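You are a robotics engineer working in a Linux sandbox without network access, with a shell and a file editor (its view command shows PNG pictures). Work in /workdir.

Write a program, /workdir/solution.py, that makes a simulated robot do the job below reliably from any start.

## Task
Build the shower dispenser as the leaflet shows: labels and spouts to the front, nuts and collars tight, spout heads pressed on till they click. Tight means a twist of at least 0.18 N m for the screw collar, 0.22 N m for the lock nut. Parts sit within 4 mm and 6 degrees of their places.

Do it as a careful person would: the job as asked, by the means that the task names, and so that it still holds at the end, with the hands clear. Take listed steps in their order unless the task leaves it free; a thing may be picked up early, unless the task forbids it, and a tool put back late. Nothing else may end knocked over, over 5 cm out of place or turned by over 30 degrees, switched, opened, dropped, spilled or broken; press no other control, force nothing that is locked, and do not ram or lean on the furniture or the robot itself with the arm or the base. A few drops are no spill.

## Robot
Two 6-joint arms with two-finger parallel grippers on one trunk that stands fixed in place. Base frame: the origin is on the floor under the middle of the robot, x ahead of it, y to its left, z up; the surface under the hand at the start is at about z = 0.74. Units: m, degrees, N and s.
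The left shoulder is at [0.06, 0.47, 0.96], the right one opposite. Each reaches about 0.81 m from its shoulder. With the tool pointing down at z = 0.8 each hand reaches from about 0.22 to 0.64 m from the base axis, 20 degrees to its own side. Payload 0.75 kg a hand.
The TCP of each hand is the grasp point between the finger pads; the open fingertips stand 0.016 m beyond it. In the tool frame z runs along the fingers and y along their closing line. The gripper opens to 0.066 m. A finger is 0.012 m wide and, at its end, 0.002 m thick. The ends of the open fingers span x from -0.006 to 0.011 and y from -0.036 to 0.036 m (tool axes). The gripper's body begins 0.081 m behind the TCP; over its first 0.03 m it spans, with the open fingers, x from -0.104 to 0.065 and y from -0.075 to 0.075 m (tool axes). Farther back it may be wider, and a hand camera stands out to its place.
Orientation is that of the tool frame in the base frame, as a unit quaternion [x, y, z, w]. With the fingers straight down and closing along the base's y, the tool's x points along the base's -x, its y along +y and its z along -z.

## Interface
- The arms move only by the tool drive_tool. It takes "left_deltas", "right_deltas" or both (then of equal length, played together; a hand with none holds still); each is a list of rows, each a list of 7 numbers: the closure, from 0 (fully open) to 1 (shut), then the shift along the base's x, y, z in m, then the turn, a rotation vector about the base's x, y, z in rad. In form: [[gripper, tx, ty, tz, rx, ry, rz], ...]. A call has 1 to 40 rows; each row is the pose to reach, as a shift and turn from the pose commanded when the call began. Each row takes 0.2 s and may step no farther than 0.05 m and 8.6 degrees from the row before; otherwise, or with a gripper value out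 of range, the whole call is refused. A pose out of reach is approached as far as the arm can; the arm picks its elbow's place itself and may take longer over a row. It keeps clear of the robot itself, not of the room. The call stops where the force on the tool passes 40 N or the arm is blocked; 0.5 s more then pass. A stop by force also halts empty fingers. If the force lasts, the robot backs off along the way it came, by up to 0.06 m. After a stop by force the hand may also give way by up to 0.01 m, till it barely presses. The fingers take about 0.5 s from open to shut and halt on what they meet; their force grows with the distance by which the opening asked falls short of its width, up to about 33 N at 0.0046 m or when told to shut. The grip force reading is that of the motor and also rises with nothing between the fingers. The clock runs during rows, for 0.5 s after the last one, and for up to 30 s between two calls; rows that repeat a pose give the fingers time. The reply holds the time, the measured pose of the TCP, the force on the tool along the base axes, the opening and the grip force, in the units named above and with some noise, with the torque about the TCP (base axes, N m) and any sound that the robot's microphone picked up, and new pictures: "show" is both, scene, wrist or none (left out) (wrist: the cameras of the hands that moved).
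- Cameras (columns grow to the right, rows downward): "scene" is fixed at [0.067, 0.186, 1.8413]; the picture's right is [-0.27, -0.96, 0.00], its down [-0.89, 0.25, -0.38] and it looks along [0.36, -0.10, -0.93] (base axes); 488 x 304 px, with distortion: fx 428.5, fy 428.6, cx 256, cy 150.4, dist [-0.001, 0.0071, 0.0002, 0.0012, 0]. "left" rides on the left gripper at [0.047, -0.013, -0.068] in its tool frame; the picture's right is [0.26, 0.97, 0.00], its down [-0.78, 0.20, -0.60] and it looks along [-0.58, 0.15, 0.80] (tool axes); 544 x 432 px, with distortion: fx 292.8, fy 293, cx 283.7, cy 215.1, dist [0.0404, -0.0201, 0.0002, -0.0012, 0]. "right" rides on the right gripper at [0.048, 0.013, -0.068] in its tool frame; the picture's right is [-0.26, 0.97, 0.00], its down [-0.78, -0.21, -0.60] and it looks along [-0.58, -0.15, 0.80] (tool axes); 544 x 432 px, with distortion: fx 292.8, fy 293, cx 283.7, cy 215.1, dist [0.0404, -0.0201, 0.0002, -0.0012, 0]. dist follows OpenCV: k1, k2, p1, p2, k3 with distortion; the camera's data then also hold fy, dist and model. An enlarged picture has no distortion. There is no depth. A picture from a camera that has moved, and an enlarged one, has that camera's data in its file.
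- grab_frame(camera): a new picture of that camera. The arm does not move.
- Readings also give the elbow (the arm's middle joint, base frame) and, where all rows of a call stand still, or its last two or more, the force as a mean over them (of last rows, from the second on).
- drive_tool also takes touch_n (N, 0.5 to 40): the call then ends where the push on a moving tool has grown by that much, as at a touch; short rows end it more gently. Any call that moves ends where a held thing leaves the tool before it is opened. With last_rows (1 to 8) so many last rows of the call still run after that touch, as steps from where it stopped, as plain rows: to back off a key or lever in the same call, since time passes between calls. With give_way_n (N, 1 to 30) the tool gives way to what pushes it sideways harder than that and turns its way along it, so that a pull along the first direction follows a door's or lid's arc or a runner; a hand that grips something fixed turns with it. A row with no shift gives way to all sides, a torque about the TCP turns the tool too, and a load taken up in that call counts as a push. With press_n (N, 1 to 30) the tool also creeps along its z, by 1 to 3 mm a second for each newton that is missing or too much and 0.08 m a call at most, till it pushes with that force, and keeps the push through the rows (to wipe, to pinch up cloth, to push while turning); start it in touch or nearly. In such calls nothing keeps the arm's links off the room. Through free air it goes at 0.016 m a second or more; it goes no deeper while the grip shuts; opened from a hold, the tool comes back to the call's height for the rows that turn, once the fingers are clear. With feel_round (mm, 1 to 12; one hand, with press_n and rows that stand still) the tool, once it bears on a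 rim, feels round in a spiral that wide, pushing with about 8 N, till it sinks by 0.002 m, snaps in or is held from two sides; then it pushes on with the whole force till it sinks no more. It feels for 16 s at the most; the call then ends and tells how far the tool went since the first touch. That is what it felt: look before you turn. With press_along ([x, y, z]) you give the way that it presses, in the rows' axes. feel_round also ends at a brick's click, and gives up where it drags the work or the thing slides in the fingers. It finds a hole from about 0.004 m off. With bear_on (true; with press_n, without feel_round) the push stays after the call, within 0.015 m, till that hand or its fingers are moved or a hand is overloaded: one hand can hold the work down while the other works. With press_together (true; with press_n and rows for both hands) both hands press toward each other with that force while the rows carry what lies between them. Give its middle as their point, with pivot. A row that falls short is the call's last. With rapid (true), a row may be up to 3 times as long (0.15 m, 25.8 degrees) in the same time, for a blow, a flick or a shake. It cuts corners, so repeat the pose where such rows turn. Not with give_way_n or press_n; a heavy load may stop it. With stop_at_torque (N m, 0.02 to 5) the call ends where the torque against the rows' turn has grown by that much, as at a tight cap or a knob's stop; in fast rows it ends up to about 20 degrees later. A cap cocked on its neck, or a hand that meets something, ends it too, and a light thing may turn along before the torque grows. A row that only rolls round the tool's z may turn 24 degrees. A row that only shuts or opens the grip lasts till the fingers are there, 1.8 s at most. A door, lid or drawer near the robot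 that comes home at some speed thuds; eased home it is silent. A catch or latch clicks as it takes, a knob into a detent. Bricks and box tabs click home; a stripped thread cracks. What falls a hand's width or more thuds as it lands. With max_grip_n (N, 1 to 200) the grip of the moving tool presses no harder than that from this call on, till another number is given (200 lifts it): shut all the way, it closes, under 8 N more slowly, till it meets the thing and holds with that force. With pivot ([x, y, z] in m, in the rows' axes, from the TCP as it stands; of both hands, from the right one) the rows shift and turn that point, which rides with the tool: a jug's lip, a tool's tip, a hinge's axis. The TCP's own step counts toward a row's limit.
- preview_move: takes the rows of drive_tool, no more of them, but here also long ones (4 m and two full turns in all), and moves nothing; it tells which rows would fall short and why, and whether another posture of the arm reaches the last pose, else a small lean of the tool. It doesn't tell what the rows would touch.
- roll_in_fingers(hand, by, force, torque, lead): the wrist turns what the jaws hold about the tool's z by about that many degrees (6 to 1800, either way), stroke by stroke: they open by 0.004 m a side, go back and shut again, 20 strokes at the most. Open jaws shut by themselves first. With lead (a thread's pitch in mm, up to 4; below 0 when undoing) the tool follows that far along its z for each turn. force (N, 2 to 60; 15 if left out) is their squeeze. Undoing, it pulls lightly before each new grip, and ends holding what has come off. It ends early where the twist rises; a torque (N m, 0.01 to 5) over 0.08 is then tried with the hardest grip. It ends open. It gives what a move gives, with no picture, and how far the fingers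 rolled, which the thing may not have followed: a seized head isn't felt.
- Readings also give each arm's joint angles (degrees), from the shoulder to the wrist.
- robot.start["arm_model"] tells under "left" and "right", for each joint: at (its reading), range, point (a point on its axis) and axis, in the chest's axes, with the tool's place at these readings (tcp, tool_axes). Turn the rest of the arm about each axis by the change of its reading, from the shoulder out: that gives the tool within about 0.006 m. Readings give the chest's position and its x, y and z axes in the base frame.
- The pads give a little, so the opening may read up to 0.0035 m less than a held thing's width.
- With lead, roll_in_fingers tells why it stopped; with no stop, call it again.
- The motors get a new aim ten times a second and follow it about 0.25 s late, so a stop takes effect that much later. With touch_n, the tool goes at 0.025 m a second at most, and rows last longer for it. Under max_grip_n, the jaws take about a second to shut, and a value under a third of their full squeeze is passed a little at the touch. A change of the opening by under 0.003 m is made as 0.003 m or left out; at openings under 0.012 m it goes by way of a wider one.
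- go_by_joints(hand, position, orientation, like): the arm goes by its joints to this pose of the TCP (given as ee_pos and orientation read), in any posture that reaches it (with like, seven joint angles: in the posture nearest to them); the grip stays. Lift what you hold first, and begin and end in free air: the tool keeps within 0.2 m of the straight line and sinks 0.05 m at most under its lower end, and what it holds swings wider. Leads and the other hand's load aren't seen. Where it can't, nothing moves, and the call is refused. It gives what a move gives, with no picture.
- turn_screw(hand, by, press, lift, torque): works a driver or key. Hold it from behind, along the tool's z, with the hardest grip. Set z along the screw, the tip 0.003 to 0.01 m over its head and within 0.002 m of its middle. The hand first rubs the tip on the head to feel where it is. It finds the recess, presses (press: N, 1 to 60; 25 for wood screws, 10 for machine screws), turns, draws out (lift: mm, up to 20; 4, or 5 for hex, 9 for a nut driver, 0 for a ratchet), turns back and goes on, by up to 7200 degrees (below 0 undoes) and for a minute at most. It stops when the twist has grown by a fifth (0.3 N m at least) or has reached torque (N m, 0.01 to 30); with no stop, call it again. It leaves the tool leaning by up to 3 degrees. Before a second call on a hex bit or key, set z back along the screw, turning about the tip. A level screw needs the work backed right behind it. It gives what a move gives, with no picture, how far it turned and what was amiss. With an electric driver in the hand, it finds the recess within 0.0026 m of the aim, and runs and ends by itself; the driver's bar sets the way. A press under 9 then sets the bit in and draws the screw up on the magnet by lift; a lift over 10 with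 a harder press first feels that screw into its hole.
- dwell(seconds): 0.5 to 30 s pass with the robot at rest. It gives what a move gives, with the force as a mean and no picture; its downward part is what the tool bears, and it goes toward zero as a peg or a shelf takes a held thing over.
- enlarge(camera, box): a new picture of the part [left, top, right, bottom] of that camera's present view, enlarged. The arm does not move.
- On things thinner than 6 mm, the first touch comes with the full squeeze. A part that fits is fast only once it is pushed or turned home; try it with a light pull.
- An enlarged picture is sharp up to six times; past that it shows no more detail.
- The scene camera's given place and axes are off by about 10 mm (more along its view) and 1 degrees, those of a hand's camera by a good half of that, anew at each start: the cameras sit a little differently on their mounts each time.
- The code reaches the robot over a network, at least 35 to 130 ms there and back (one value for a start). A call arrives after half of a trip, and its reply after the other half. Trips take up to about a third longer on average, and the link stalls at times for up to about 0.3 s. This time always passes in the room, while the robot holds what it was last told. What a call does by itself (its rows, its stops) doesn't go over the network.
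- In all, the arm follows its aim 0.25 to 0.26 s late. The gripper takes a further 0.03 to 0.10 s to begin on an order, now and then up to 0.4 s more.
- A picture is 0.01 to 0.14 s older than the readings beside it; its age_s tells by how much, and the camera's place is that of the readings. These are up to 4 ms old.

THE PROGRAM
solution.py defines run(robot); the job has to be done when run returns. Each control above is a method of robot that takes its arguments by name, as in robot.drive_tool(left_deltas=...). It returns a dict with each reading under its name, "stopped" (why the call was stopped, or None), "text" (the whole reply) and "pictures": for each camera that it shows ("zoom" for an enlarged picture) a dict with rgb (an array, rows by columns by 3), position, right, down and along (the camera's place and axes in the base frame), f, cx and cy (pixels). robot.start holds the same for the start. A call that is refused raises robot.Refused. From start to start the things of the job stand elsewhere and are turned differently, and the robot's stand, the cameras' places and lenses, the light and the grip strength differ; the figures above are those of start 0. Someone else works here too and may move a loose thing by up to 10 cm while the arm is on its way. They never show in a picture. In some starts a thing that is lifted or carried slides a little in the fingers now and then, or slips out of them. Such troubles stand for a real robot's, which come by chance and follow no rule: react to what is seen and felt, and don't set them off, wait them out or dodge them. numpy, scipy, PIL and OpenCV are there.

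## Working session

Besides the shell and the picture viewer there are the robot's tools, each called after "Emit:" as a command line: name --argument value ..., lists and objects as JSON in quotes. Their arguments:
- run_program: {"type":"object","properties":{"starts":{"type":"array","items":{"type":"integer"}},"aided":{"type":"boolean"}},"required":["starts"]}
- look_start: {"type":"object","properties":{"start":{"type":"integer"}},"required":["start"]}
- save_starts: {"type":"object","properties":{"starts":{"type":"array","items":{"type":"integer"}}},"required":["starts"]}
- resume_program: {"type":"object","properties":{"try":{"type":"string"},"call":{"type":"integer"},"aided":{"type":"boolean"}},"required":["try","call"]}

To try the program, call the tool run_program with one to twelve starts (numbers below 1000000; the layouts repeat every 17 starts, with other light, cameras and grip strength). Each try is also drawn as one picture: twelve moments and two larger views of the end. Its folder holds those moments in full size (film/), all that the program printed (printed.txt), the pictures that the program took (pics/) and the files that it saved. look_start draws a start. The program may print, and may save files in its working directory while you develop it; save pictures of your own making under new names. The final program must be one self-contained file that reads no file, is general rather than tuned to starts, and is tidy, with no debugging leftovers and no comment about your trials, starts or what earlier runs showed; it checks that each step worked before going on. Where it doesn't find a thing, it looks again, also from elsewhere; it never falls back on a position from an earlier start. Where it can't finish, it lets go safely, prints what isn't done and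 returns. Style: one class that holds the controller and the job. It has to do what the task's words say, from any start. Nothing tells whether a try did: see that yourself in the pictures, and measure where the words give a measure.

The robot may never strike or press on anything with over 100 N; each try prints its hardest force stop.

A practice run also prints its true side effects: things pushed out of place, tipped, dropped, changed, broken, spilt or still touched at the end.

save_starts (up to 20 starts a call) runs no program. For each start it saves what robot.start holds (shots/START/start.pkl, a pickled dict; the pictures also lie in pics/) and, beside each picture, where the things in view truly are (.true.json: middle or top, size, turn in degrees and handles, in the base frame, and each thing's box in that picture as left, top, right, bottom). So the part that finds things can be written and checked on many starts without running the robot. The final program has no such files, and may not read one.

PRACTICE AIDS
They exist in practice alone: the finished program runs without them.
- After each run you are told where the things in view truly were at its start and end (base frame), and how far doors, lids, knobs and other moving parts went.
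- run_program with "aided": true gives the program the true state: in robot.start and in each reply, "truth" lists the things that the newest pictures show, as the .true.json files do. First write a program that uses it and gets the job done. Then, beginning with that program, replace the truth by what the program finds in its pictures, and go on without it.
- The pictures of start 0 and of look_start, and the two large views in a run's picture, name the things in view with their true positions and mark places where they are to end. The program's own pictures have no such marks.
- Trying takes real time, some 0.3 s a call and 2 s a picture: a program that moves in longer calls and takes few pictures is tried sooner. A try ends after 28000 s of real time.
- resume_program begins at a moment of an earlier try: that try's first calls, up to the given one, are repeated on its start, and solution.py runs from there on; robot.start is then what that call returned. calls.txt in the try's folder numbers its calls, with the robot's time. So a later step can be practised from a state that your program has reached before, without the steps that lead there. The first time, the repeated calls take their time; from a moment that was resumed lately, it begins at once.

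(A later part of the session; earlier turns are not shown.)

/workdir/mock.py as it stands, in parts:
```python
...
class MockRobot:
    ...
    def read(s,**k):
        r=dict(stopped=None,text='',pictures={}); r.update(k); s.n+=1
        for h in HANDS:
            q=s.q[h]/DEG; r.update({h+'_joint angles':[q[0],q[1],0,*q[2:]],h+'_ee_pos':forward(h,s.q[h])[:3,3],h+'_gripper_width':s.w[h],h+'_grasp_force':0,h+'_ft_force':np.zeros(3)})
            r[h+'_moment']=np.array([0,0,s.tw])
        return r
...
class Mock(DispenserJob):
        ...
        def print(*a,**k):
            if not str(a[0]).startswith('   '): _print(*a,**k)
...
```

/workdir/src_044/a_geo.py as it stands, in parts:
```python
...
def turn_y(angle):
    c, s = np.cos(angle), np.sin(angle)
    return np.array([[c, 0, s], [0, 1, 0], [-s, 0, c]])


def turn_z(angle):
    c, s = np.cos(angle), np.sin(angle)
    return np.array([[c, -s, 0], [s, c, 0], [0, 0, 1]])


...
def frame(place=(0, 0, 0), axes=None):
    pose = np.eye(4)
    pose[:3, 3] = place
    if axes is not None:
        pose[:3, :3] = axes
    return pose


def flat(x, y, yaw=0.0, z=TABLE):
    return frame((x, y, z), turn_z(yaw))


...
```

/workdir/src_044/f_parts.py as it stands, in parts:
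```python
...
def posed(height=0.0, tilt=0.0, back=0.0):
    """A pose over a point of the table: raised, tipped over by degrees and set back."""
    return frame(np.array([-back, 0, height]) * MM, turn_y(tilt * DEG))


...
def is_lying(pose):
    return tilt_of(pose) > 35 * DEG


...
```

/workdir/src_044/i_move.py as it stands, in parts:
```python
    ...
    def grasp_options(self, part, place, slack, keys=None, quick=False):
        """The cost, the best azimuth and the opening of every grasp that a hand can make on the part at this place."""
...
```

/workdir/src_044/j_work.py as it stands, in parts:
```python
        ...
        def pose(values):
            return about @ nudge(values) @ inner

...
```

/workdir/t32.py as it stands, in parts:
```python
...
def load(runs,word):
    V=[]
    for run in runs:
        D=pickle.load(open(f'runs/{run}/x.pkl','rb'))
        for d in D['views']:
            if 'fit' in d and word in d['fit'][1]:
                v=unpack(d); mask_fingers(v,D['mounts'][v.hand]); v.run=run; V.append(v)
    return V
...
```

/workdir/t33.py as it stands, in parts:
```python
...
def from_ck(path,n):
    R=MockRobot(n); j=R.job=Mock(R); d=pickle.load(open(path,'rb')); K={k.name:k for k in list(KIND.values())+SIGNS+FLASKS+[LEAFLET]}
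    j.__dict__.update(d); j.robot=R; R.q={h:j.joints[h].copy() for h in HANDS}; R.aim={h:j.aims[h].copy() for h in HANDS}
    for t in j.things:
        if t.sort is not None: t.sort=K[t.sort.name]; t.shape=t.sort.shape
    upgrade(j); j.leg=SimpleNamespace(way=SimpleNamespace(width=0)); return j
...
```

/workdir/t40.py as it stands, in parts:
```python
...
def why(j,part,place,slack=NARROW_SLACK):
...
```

```bash
cd /workdir && sed -n 1,14p t33.py | cut -c1-260; cat t40.py | cut -c1-260 | head -24; for r in 146 148 149 145; do ls runs/044_start$r/*.ck | head -9 | xargs -n1 basename | tr '\n' ' '; echo; grep -A8 -m1 -E "DROPPED (shampoo sign|conditioner sign|conditioner flask)" runs/044_start$r/log.txt | grep -E "cand|FOUND" | cut -c1-170; done; grep -E "MARK|CARRY|cand|FOUND|STOPPED|Starting|RESULT|INSERTED" runs/044_start145/log.txt | sed -n '34,85p' | sed -e 's/  */ /g' | cut -c1-130 | grep -v MARK
```

```text
exec(open('/workdir/mock.py').read().split("if __name__")[0])
def from_ck(path,n):
    R=MockRobot(n); j=R.job=Mock(R); d=pickle.load(open(path,'rb')); K={k.name:k for k in list(KIND.values())+SIGNS+FLASKS+[LEAFLET]}
    j.__dict__.update(d); j.robot=R; R.q={h:j.joints[h].copy() for h in HANDS}; R.aim={h:j.aims[h].copy() for h in HANDS}
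    for t in j.things:
        if t.sort is not None: t.sort=K[t.sort.name]; t.shape=t.sort.shape
    upgrade(j); j.leg=SimpleNamespace(way=SimpleNamespace(width=0)); return j
if __name__=='__main__':
    j=from_ck(_g.glob('runs/030_start0/s01*')[0],0); st=list(j.steps())[1]
    part,leg=j.next_leg(j.parts(GRID),st[1],None); j.leg=leg; print(legstr(leg)); j.pick(part,leg); h=leg.hand
    pose = leg.place.pose @ frame(axes=turn_z((leg.end_azimuth - leg.azimuth) * DEG))
    goal=j.joints_for(h,j.tool_for(h,pose,leg.place.depth+HOVER)); print(f3(j.joints[h]/DEG),f3(goal/DEG),j.room(h,j.joints[h]),j.room(h,goal))
    for H in np.arange(.8,1.16,.04):
        a,b=j.lifted(h,j.joints[h],H),j.lifted(h,goal,H)
exec(open('/workdir/t33.py').read().split("if __name__=='__main__':\n    j=from")[0])
def why(j,part,place,slack=NARROW_SLACK):
    near=[one for one in j.things if one is not part]
    for hand in HANDS:
      for way in part.sort.grips:
        for az in way.azimuths:
            out=[]
            for lean in way.leans:
                pose=place.pose@grasp_pose(way,az,lean); s=''
                for shift in ((place.depth + HOVER) * UP, 0, -0.03 * pose[:3, 2], -STAND_OFF * pose[:3, 2]):
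                    q=backward(hand,shifted(pose,shift))
                    if q is None: s='far'; break
                    if not within_limits(q): s='lim%d'%(1+np.argmax((q<JOINT_LOW)|(q>JOINT_HIGH))); break
                    if q[2]<25*DEG: s='str'; break
                    B=arm_balls(hand,q,gape(way,slack)); r=[(clearances(B,[o]).min(),o.name) for o in near+[thing('self',part.shape,place.pose)]]
                    if min(r)[0]<0: s=min(r)[1].split()[-1][:5]+'%d'%(min(r)[0]*1e3); break
                out.append(f'{lean}:{s or "OK"}')
            print(hand[0],round(way.width*1e3),az,' '.join(out))
if __name__=='__main__':
  for ck,k in (('runs/032_start104/c01_131.ck',GRID),('runs/032_start106/c07_273.ck',YOKE)):
    j=from_ck(ck,0); p=j.parts(k)[0]; print(p.name,f3(p.pose[:3,3]),yaw_of(p.pose)/DEG,'base',f3(j.base[:2,3]),yaw_of(j.base)/DEG); why(j,p,p)
    seat=[s for st in j.leaflet_steps() for kk,s in st if kk is k][0]; print('seat'); why(j,p,seat)
    print([(t.name,f3(t.pose[:2,3]).tolist()) for t in j.things])
c00_120.ck c01_147.ck c02_167.ck c03_193.ck c04_222.ck c05_243.ck c06_401.ck c07_427.ck c08_454.ck 
 cand shampoo sign ['0.55/0.72', '0.10/0.40', '0.00/0.28', '0.00/0.24', '0.00/0.29', '0.00/0.09', '0.00/0.15', '0.00/0.34', '0.00/0.14', '0.00/0.14'] [340.85 167.33 742.2
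FOUND shampoo sign [310.25 151.62 742.02] tilt 90 true-est [ 0.6 -0.4 -0. ] yaw 70 tilt 90
c00_119.ck c01_143.ck c02_168.ck c03_187.ck c04_209.ck c05_367.ck c06_393.ck c07_418.ck c08_446.ck 
 cand conditioner sign ['0.43/0.63', '0.11/0.61', '0.00/0.33', '0.00/0.12', '0.00/0.18', '0.00/0.21', '0.00/0.27', '0.00/0.25', '0.00/0.09', '0.00/0.00'] [529.71 463.12 7
FOUND conditioner sign [529.89 463.18 741.68] tilt 90 true-est [ 2.1 -6.9  0.3] yaw -20 tilt 90
c00_110.ck c01_136.ck c02_158.ck c03_178.ck c04_202.ck c05_228.ck c06_253.ck c07_276.ck c08_295.ck 
 cand conditioner flask ['0.39/0.58', '0.00/0.17', '0.00/0.19', '0.00/0.11', '0.00/0.28', '0.00/0.17'] [288.28 450.57 763.44] -18 90
FOUND conditioner flask [288.28 450.57 763.44] tilt 90 true-est [5.4 0.7 0.6] yaw 179 tilt 90
c00_141.ck c01_165.ck c02_186.ck c03_211.ck c04_231.ck c05_331.ck c06_354.ck c07_374.ck c08_399.ck 
 cand shampoo sign ['0.26/0.76', '0.18/0.71', '0.01/0.41', '0.00/0.29', '0.00/0.22', '0.00/0.05', '0.00/0.21', '0.00/0.24', '0.00/0.21', '0.00/0.06'] [496.8  254.6  743.6
FOUND shampoo sign [496.8  254.6  743.65] tilt 0 true-est [-4.8  5.4  0.4] yaw 0 tilt 0
 cand lock nut ['0.00/0.20', '0.00/0.18', '0.00/0.20'] [500.25 291.26 739.31] -7 0
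 cand lock nut ['0.00/0.20', '0.00/0.22', '0.00/0.22'] [505.8 290.66 739.7 ] -8 0
 cand lock nut ['0.17/0.41', '0.00/0.20', '0.00/0.22'] [ 327.98 -144.29 739.52] -7 0
 cand screw collar ['0.32/0.61', '0.27/0.49', '0.19/0.51'] [ 570.25 -389.03 740.83] -8 0
 cand screw collar ['0.27/0.49', '0.19/0.51', '0.00/0.14'] [ 481.74 -203.36 740.61] -7 0
 cand screw collar ['0.19/0.51', '0.00/0.14', '0.00/0.14'] [ 397.53 -110.36 740.8 ] 6 0
CARRY drip pan l g2 lean-15 az270>90 c0.9 span to [-80.1 0. 6. ]
 INSERTED drip pan taps 1
 RESULT drip pan [ -0.23 0.08 -0.81 0. 0. -179.81] true-est [-3.1 4.9 0.8] yaw 0 tilt 0
CARRY drip grid l g6 lean-15 az270>90 c1.7 span to [-80.1 0. 10. ]
Starting over: dropped.
 cand drip grid ['0.44/0.77', '0.28/0.65', '0.27/0.64', '0.11/0.42'] [325.91 383.48 741.21] -12 0
FOUND drip grid [325.91 383.48 741.21] tilt 0 true-est [-4.9 3.5 -1.2] yaw 1 tilt 0
CARRY drip grid l g6 lean15 az90>270 c2.8 span to [-80.1 0. 10. ]
 INSERTED drip grid taps 1
 RESULT drip grid [ 1.69 -1.92 0.85 0. 0. 179.89] true-est [-4. 4. -0.8] yaw 0 tilt 0
CARRY body wash sign l g5 lean50 az90>270 c6.4 span to [-42. -72. 22.]
Starting over: dropped.
 cand body wash sign ['0.12/0.40', '0.10/0.39', '0.00/0.02', '0.00/0.00', '0.00/0.00', '0.00/0.00', '0.00/0.00', '0.00/0.00', '0.0
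 cand body wash sign ['0.17/0.55', '0.12/0.50', '0.00/0.01', '0.00/0.00', '0.00/0.00', '0.00/0.00', '0.00/0.00', '0.00/0.00', '0.0
FOUND body wash sign [506.83 320.87 743.92] tilt 0 true-est [-5.8 8.1 4.1] yaw 2 tilt 14
CARRY body wash sign l g5 lean50 az90>270 c9.1 span to [-42. -72. 22.]
Starting over: no clear way for the left arm.
 INSERTED body wash sign taps 12
 cand body wash sign ['0.15/0.42', '0.10/0.41', '0.00/0.05', '0.00/0.00', '0.00/0.00', '0.00/0.00', '0.00/0.14', '0.00/0.00', '0.0
FOUND body wash sign [508.29 326.86 744. ] tilt 0 true-est [-5.3 3.1 5. ] yaw 1 tilt 16
CARRY body wash sign l g41 lean20 az0>0 c19.7 span to [-42. 0. 22.]
Starting over: no clear way for the left arm.
 STOPPED stopped in row 3 (left hand): the held thing left the tool; the commanded pose is now the measured one
 cand body wash sign ['0.29/0.41', '0.00/0.24', '0.00/0.14', '0.00/0.22', '0.00/0.26', '0.00/0.18', '0.00/0.33', '0.00/0.17', '0.0
FOUND body wash sign [435.06 348.23 742.47] tilt 90 true-est [-6.1 5.8 -0.5] yaw -55 tilt 90
CARRY body wash sign l g41 lean50 az0>0 c36.4 span to [-42. 0. 22.]
 STOPPED stopped in row 2 (left hand): the force on the tool passed its limit at 40 N (the readings are from after the stop); the 
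Starting over: the fingers missed the body wash sign.
 cand body wash sign ['0.41/0.58', '0.00/0.26', '0.00/0.14', '0.00/0.13', '0.00/0.19', '0.00/0.18', '0.00/0.29', '0.00/0.10', '0.0
FOUND body wash sign [436.72 357.01 741.75] tilt 90 true-est [-5.7 3.6 0.2] yaw 64 tilt 90
CARRY conditioner sign l g5 lean25 az90>270 c2.3 span to [-42. 0. 22.]
 INSERTED conditioner sign taps 1
 RESULT conditioner sign [ 0.23 -0.39 0.32 0. 0. -179.79] true-est [-3.7 5. -0.3] yaw 0 tilt 0
CARRY shampoo sign l g5 lean-10 az270>90 c1.4 span to [-42. 72. 22.]
Starting over: dropped.
 cand shampoo sign ['0.26/0.76', '0.18/0.71', '0.01/0.41', '0.00/0.29', '0.00/0.22', '0.00/0.05', '0.00/0.21', '0.00/0.24', '0.00/
FOUND shampoo sign [496.8 254.6 743.65] tilt 0 true-est [-4.8 5.4 0.4] yaw 0 tilt 0
```

```bash
cd /workdir && grep -B9 -A3 -m2 "force on the tool passed" runs/044_start145/log.txt | sed -e 's/  */ /g' | cut -c1-140; cat > t82.py <<'E'
exec(open('/workdir/t40.py').read().split("\nif __name__=='__main__':\n  for")[0])
def lying(run,ck,name,at,flip):
    j=from_ck(_g.glob(f'runs/{run}/{ck}*')[0],0); p=next(t for t in j.things if t.name==name)
    j.loads={h:None for h in HANDS}
    F=[f for m in pickle.load(open(f'runs/{run}/x.pkl','rb'))['views'] for f in m.get('fits',[]) if f[1]==name and is_lying(f[3])]
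    p.pose=F[0][3] if F else at; p.depth=0
    j.steps=[[(next(t.sort for t in j.things if t.name==k.name),s) for k,s in st] for st in j.steps]
    return j,p
if __name__=='__main__':
  for a in (('044_start146','c05','shampoo sign',None,0),('044_start148','c04','conditioner sign',None,0)):
    j,p=lying(*a); print(f3(p.pose[:3,3]),'up',p.pose[:3,2].round(2),p.pose[:3,0].round(2)); 
    S=j.grasp_options(p,p,WIDE_SLACK); N=j.grasp_options(p,p,NARROW_SLACK); print({k:round(v[0],1) for k,v in S.items()},{k:round(v[0],1) for k,v in N.items()})
    seat=[s for st in j.steps for k,s in st if k is p.sort][0]
    print('seat',{k:round(v[0],1) for k,v in j.grasp_options(p,seat,NARROW_SLACK).items() if k[1]==2})
    g=p.sort.grips; p.sort.grips=g[2:]; why(j,p,p); why(j,p,seat); p.sort.grips=g
E
python t82.py
```

```text
== MARK c06 354 real 1092 cpu 155 sim 715
CARRY body wash sign l g41 lean50 az0>0 c36.4 span to [-42. 0. 22.]
 fingers {'left': (57, 0.0571, 0.0)}
 fit#40 body wash sign rest share 0.73 n138 [ 1.56 0.72 -0.56 0.01 -0.03 0.16] true-est [-7.6 5.2 0.1] yaw -10 tilt 90
 359 glide z28.2 miss [-1.29 -0.15 -0.24] rot [-0.05 0.33 -0.13] Fz 5.4 
 fit#41 body wash sign rest share 0.70 n137 [-0.04 -0.37 0.01 0.01 -0.03 -0.05] true-est [-7.6 5.5 0.1] yaw -19 tilt 90
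 361 glide z6.7 miss [-1.45 -0.19 2.78] rot [ 0.11 0.11 -0.54] Fz 22.1 
 362 glide z6.7 miss [-0.78 -0.08 2.55] rot [ 0.1 -0.31 -0.15] Fz 27.3 
 363 glide z6.7 miss [-0.86 -0.33 2.65] rot [-0.11 -0.39 0.03] Fz 28.3 
 STOPPED stopped in row 2 (left hand): the force on the tool passed its limit at 40 N (the readings are from after the stop); the commanded 
 fingers {'left': (0, 0.0502, 0.0)}
Starting over: the fingers missed the body wash sign.
 fingers {'left': (49, 0.0502, 0.1)}
--
FOUND body wash sign [436.57 355.83 742.26] tilt 90 true-est [-5.6 4.8 -0.3] yaw 44 tilt 90
== MARK c10 443 real 1262 cpu 172 sim 887
CARRY body wash sign l g41 lean55 az0>0 c84.1 span to [-44.62 231.4 5.03]
 fingers {'left': (57, 0.0568, 0.1)}
 fit#57 body wash sign rest share 0.73 n139 [ 1.8 0.43 -0.43 0.01 -0.02 -0.1 ] true-est [-7.4 4.4 0.2] yaw -22 tilt 90
 448 glide z29.9 miss [-0.62 0.72 0.94] rot [ 0.16 0.17 -0.18] Fz 4.5 
 fit#58 body wash sign rest share 0.55 n137 [ 0.02 -0.21 -0.17 0. 0. 0.18] true-est [-7.4 4.6 0.3] yaw 43 tilt 90
 450 glide z6.8 miss [-2.84 1.33 2.69] rot [-0.08 -0.32 0.32] Fz 27.0 
 451 glide z6.8 miss [-2.66 1.13 2.52] rot [-0.13 -0.34 0.3 ] Fz 29.8 
 STOPPED stopped in row 2 (left hand): the force on the tool passed its limit at 40 N (the readings are from after the stop); the commanded 
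 452 glide z6.8 miss [-2.31 1.03 3.05] rot [-0.15 -0.41 0.23] Fz 3.5 stopped in row 2 (left hand): the force on the tool passed its limit at
 fingers {'left': (0, 0.0397, 27.5)}
 454 glide z13.7 miss [-0.46 -1.18 -0.26] rot [-0.35 0.03 -0.26] Fz -6.5 
[0.34 0.17 0.74] up [-0.89 -0.45 -0.  ] [ 0.  0. -1.]
{} {}
seat {('left', 2, 40, 0): 9.3, ('left', 2, 45, 0): 9.5, ('left', 2, 50, 0): np.float64(9.7), ('left', 2, 55, 0): np.float64(10.0), ('left', 2, 60, 0): np.float64(10.3), ('left', 2, 65, 0): np.float64(10.8), ('right', 2, 40, 0): 9.3, ('right', 2, 45, 0): np.float64(9.5), ('right', 2, 50, 0): np.float64(9.7), ('right', 2, 55, 0): np.float64(10.0), ('right', 2, 60, 0): np.float64(10.3), ('right', 2, 65, 0): np.float64(10.8)}
l 41 0 40:platf-25 45:platf-29 50:platf-26 55:platf-23 60:platf-18 65:platf-13 70:platf-5
l 41 180 40:lim2 45:lim2 50:lim2 55:lim2 60:lim2 65:lim2 70:lim2
r 41 0 40:platf-25 45:platf-29 50:lim2 55:lim2 60:lim2 65:far 70:far
r 41 180 40:far 45:far 50:far 55:far 60:far 65:far 70:far
l 41 0 40:OK 45:OK 50:OK 55:OK 60:OK 65:OK 70:platf-9
l 41 180 40:far 45:far 50:far 55:far 60:far 65:far 70:far
r 41 0 40:OK 45:OK 50:OK 55:OK 60:OK 65:OK 70:platf-9
r 41 180 40:far 45:far 50:far 55:far 60:far 65:far 70:far
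[0.53 0.46 0.74] up [-1.    0.04 -0.  ] [ 0. -0. -1.]
{} {}
seat {('left', 2, 40, 0): np.float64(9.3), ('left', 2, 45, 0): np.float64(9.5), ('left', 2, 50, 0): np.float64(9.7), ('left', 2, 55, 0): np.float64(10.0), ('left', 2, 60, 0): np.float64(10.3), ('left', 2, 65, 0): np.float64(10.7), ('left', 2, 70, 0): np.float64(12.2)}
l 41 0 40:lim4 45:lim4 50:lim4 55:lim4 60:lim1 65:lim6 70:lim6
l 41 180 40:lim2 45:lim2 50:lim2 55:lim2 60:lim2 65:lim2 70:lim2
r 41 0 40:far 45:far 50:far 55:far 60:far 65:far 70:far
r 41 180 40:far 45:far 50:far 55:far 60:far 65:far 70:far
l 41 0 40:OK 45:OK 50:OK 55:OK 60:OK 65:OK 70:OK
l 41 180 40:far 45:far 50:far 55:far 60:far 65:far 70:far
r 41 0 40:OK 45:OK 50:OK 55:OK 60:OK 65:lim2 70:lim2
r 41 180 40:far 45:far 50:far 55:far 60:far 65:far 70:far
```

```bash
cd /workdir && cat src/k_screw.py; cat > t83.py <<'E'
exec(open('/workdir/t82.py').read().split("\nif __name__=='__main__':\n  for a")[0])
j,p=lying('044_start149','c07','conditioner flask',flat(.288,.451,-18*DEG)@posed(24,90,0),0) if 0 else (None,None)
import re
print([l for l in open('runs/044_start149/log.txt') if 'MARK' in l][-2:])
j,p=lying('044_start149','c08' if _g.glob('runs/044_start149/c08*') else 'c07','conditioner flask',frame((.288,.451,.764),turn_z(139*DEG)@turn_y(90*DEG)),0)
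print(f3(p.pose[:3,3]),p.pose[:3,2].round(2)); g=p.sort.grips; p.sort.grips=g[:1]; why(j,p,p)
E
python t83.py | cut -c1-330; cat runs/04[34]_*/log.txt | grep -E "^ +[0-9]+ glide z" | sed -e 's/.*Fz //' | awk '{print $1}' | python -c "
import sys,numpy as np
a=np.array([float(x) for x in sys.stdin]); print(len(a),np.percentile(a,[0,1,50,99,99.8,100]),(a>15).sum(),(a>12).sum())"; cat runs/04[34]_*/log.txt | grep -B1 -E "RESULT .*sign" | grep "rest share" | sed -e 's/.*share //' | awk '{print $1}' | sort | head -30 | tr '\n' ' '; echo;  cat runs/04[34]_*/log.txt | grep -E "head rest share" | sed -e 's/.*share //' | awk '{print $1}' | sort | head -30 | tr '\n' ' '
```

```text
    # ------------------------------------------------------------ screwing

    def stroke_options(self, part, place):
        """For each hand and lean, the best arc to turn a part through at this place: cost, start, opening, span."""
        way, options, step, count = part.sort.grips[0], {}, 7.5, 48
        opening = gape(way, NARROW_SLACK)
        others = [one for one in self.things if one is not part and is_near(one, place.pose)]
        for hand, lean in itertools.product(HANDS, LEANS):
            rolls, costs = [], []
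            for index in range(count):
                pose = place.pose @ grasp_pose(way, -step * index, lean)
                joints = self.joints_for(hand, pose)
                cost = (strain(joints) + strain(self.joints_for(hand, shifted(pose, (place.depth + HOVER) * UP)))) / 2
                if cost < np.inf:
                    balls = arm_balls(hand, self.true_joints(hand, joints), opening)
                    cost += (crowding(balls + (0, 0, 0, 3 * MM), others)
                             + crowding(balls, [thing(part.name, part.shape, place.pose)])) / 2
                costs.append(cost)
                rolls.append(0 if joints is None else joints[5])
            for first, steps in itertools.product(range(count), range(4, 21, 2)):
                arc = np.arange(first, first + steps + 1) % count
                cost = np.take(costs, arc).mean() + (lean / 45) ** 2 + 240 / (step * steps)
                smooth = abs(np.diff(np.take(rolls, arc))).max() < 30 * DEG
                if smooth and cost < options.get((hand, 0, lean, 0), (np.inf,))[0]:
                    options[hand, 0, lean, 0] = (cost, 360 - step * first, opening, step * steps)
        return options

    def twist(self, hand, pose, grasp, start, end, **options):
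        """Turn the hand about a part's axis, in degrees, as far as it reaches; gives the azimuth that it got to."""
        path = [self.joints[hand]]
        for azimuth in np.linspace(start, end, 2 + int(abs(end - start) / 6.5))[1:]:
            joints = self.joints_for(hand, pose @ frame(axes=turn_z(azimuth * DEG)) @ grasp, path[-1])
            path += [] if joints is None else [joints]
        stopped = self.drive({hand: path[1:] + path[-1:]}, free=self.closures[hand] < 1, **options)["stopped"]
        if stopped and "torque" not in stopped:
            raise RuntimeError("the %s hand was stopped in a turn" % hand)
        middle = (start + end) / 2
        return middle + wrap(yaw_of(inverse(pose) @ self.tool(hand) @ inverse(grasp)) / DEG - middle, 360)

    def torque(self, hand):
        """The wrist's torque against tightening."""
        axis = self.tool(hand)[:3, 2]
        return np.dot(self.reply[hand + "_moment"], axis) / axis[2]

    def screw_on(self, leg, seat):
        """Start a held part on its thread, then turn it down stroke by stroke till the wrist feels it tight."""
        part, hand, way, rise, start = leg.part, leg.hand, leg.way, leg.place.rise, leg.end_azimuth
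        grasp, thread = grasp_pose(way, 0, leg.lean), part.sort.thread
        azimuth, height = start, (part.pose - seat)[2, 3]
        if self.loads[hand]:
            held = frame(axes=turn_z(-leg.azimuth * DEG)) @ inverse(self.loads[hand].hold)
            self.loads[hand], height = None, rise
            azimuth = self.twist(hand, shifted(seat, (rise - 3 * MM) * UP), held, start, start - leg.span)
        idle, best, seated, turned = [], 0.0, False, 0.0
        while turned < 1.6 * thread.turns + 2:
            turned += max(start - azimuth, 20) / 360
            part.pose = pose = shifted(seat, max(0.0, height - rise * turned / thread.turns) * UP)
            self.set_fingers({hand: gape(way, NARROW_SLACK)}, max_grip_n=200)
            self.twist(hand, pose, grasp, azimuth, start)
            self.steady(hand, pose @ grasp_pose(way, start, leg.lean), way.pads, (1.2 if seated else 2) * MM, 3)
            self.set_fingers({hand: 0}, max_grip_n=200 if seated else 16)
            if self.opening(hand) < least_width(way):
                raise RuntimeError("the fingers missed the %s" % part.name)
            if seated:
                twists = [0.0]
                for aim in start - np.arange(4, min(leg.span, 60) + 1, 4):
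                    azimuth = self.twist(hand, pose, grasp, aim + 4, aim)
                    twists.append(self.torque(hand) - np.median(idle or [0.2]))
                    if twists[-1] > thread.aim and twists[-2] > thread.enough or self.opening(hand) < least_width(way):
                        break
                held_twist = np.minimum(twists[1:], twists[:-1]).max()
                if held_twist > thread.enough and (max(twists) > thread.aim or best > thread.enough):
                    return
                best, seated = held_twist, max(twists) > 0.12
            else:
                azimuth = self.twist(hand, pose, grasp, start, start - leg.span, stop_at_torque=0.12)
                seated = bool(self.reply["stopped"])
                idle += [] if seated else [self.torque(hand)]
        raise RuntimeError("the %s does not come tight" % part.name)
['== MARK c11 360 real 1007 cpu 110 sim 632\n', '== MARK c12 385 real 1076 cpu 121 sim 694\n']
[0.29 0.45 0.76] [-0.75  0.66  0.  ]
l 48 0 -55:lim2 -50:lim2 -45:lim2 -40:lim2 -35:lim2 -30:lim2 -25:lim2 -20:lim2 -15:lim2 -10:lim2 -5:table-77 0:table-74 5:table-79 10:table-68 15:platf-58 20:platf-59 25:platf-56 30:platf-47 35:platf-43 40:platf-44 45:platf-46 50:platf-43 55:platf-44 60:platf-31 65:platf-25 70:platf-22
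l 48 180 -55:platf-29 -50:lim6 -45:lim6 -40:lim6 -35:lim6 -30:platf-44 -25:platf-44 -20:platf-48 -15:platf-59 -10:platf-57 -5:platf-62 0:platf-52 5:platf-41 10:lim2 15:lim2 20:lim2 25:lim2 30:lim2 35:lim2 40:lim2 45:lim2 50:lim2 55:lim2 60:lim2 65:lim2 70:lim2
l 48 90 -55:lim2 -50:lim1 -45:lim2 -40:lim2 -35:lim2 -30:lim2 -25:lim2 -20:lim2 -15:lim2 -10:platf-47 -5:platf-48 0:platf-48 5:platf-47 10:table-41 15:table-41 20:table-41 25:table-41 30:table-41 35:table-41 40:table-41 45:table-42 50:table-42 55:table-41 60:table-41 65:table-41 70:table-41
l 48 270 -55:table-41 -50:table-42 -45:table-41 -40:table-42 -35:table-41 -30:table-41 -25:table-42 -20:table-42 -15:table-41 -10:table-41 -5:platf-43 0:platf-48 5:platf-48 10:platf-48 15:platf-48 20:lim2 25:lim2 30:lim2 35:lim2 40:lim2 45:lim2 50:lim2 55:lim2 60:lim2 65:lim2 70:lim2
r 48 0 -55:far -50:far -45:far -40:far -35:far -30:far -25:far -20:far -15:far -10:far -5:far 0:far 5:far 10:far 15:far 20:far 25:far 30:far 35:far 40:far 45:far 50:far 55:far 60:far 65:far 70:far
r 48 180 -55:far -50:far -45:far -40:far -35:far -30:far -25:far -20:far -15:far -10:far -5:far 0:far 5:far 10:far 15:far 20:far 25:far 30:far 35:far 40:far 45:far 50:far 55:far 60:far 65:far 70:far
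r 48 90 -55:far -50:far -45:far -40:far -35:far -30:far -25:far -20:far -15:far -10:far -5:far 0:far 5:far 10:far 15:far 20:far 25:far 30:far 35:far 40:far 45:far 50:far 55:far 60:far 65:far 70:far
r 48 270 -55:far -50:far -45:far -40:far -35:far -30:far -25:far -20:far -15:far -10:far -5:far 0:far 5:far 10:far 15:far 20:far 25:far 30:far 35:far 40:far 45:far 50:far 55:far 60:far 65:far 70:far
5865 [-9.3    -7.1    -1.1     5.2     8.8448 31.9   ] 9 11
0.44 0.59 0.61 0.62 0.62 0.63 0.64 0.64 0.65 0.65 0.66 0.67 0.68 0.68 0.68 0.69 0.69 0.69 0.69 0.69 0.70 0.70 0.71 0.71 0.72 0.72 0.72 0.73 0.73 0.74 
0.05 0.39 0.52 0.54 0.55 0.55 0.55 0.56 0.57 0.58 0.58 0.58 0.58 0.59 0.59 0.60 0.60 0.60 0.61 0.61 0.62 0.62 0.62 0.62 0.63 0.63 0.63 0.63 0.63 0.64 
```

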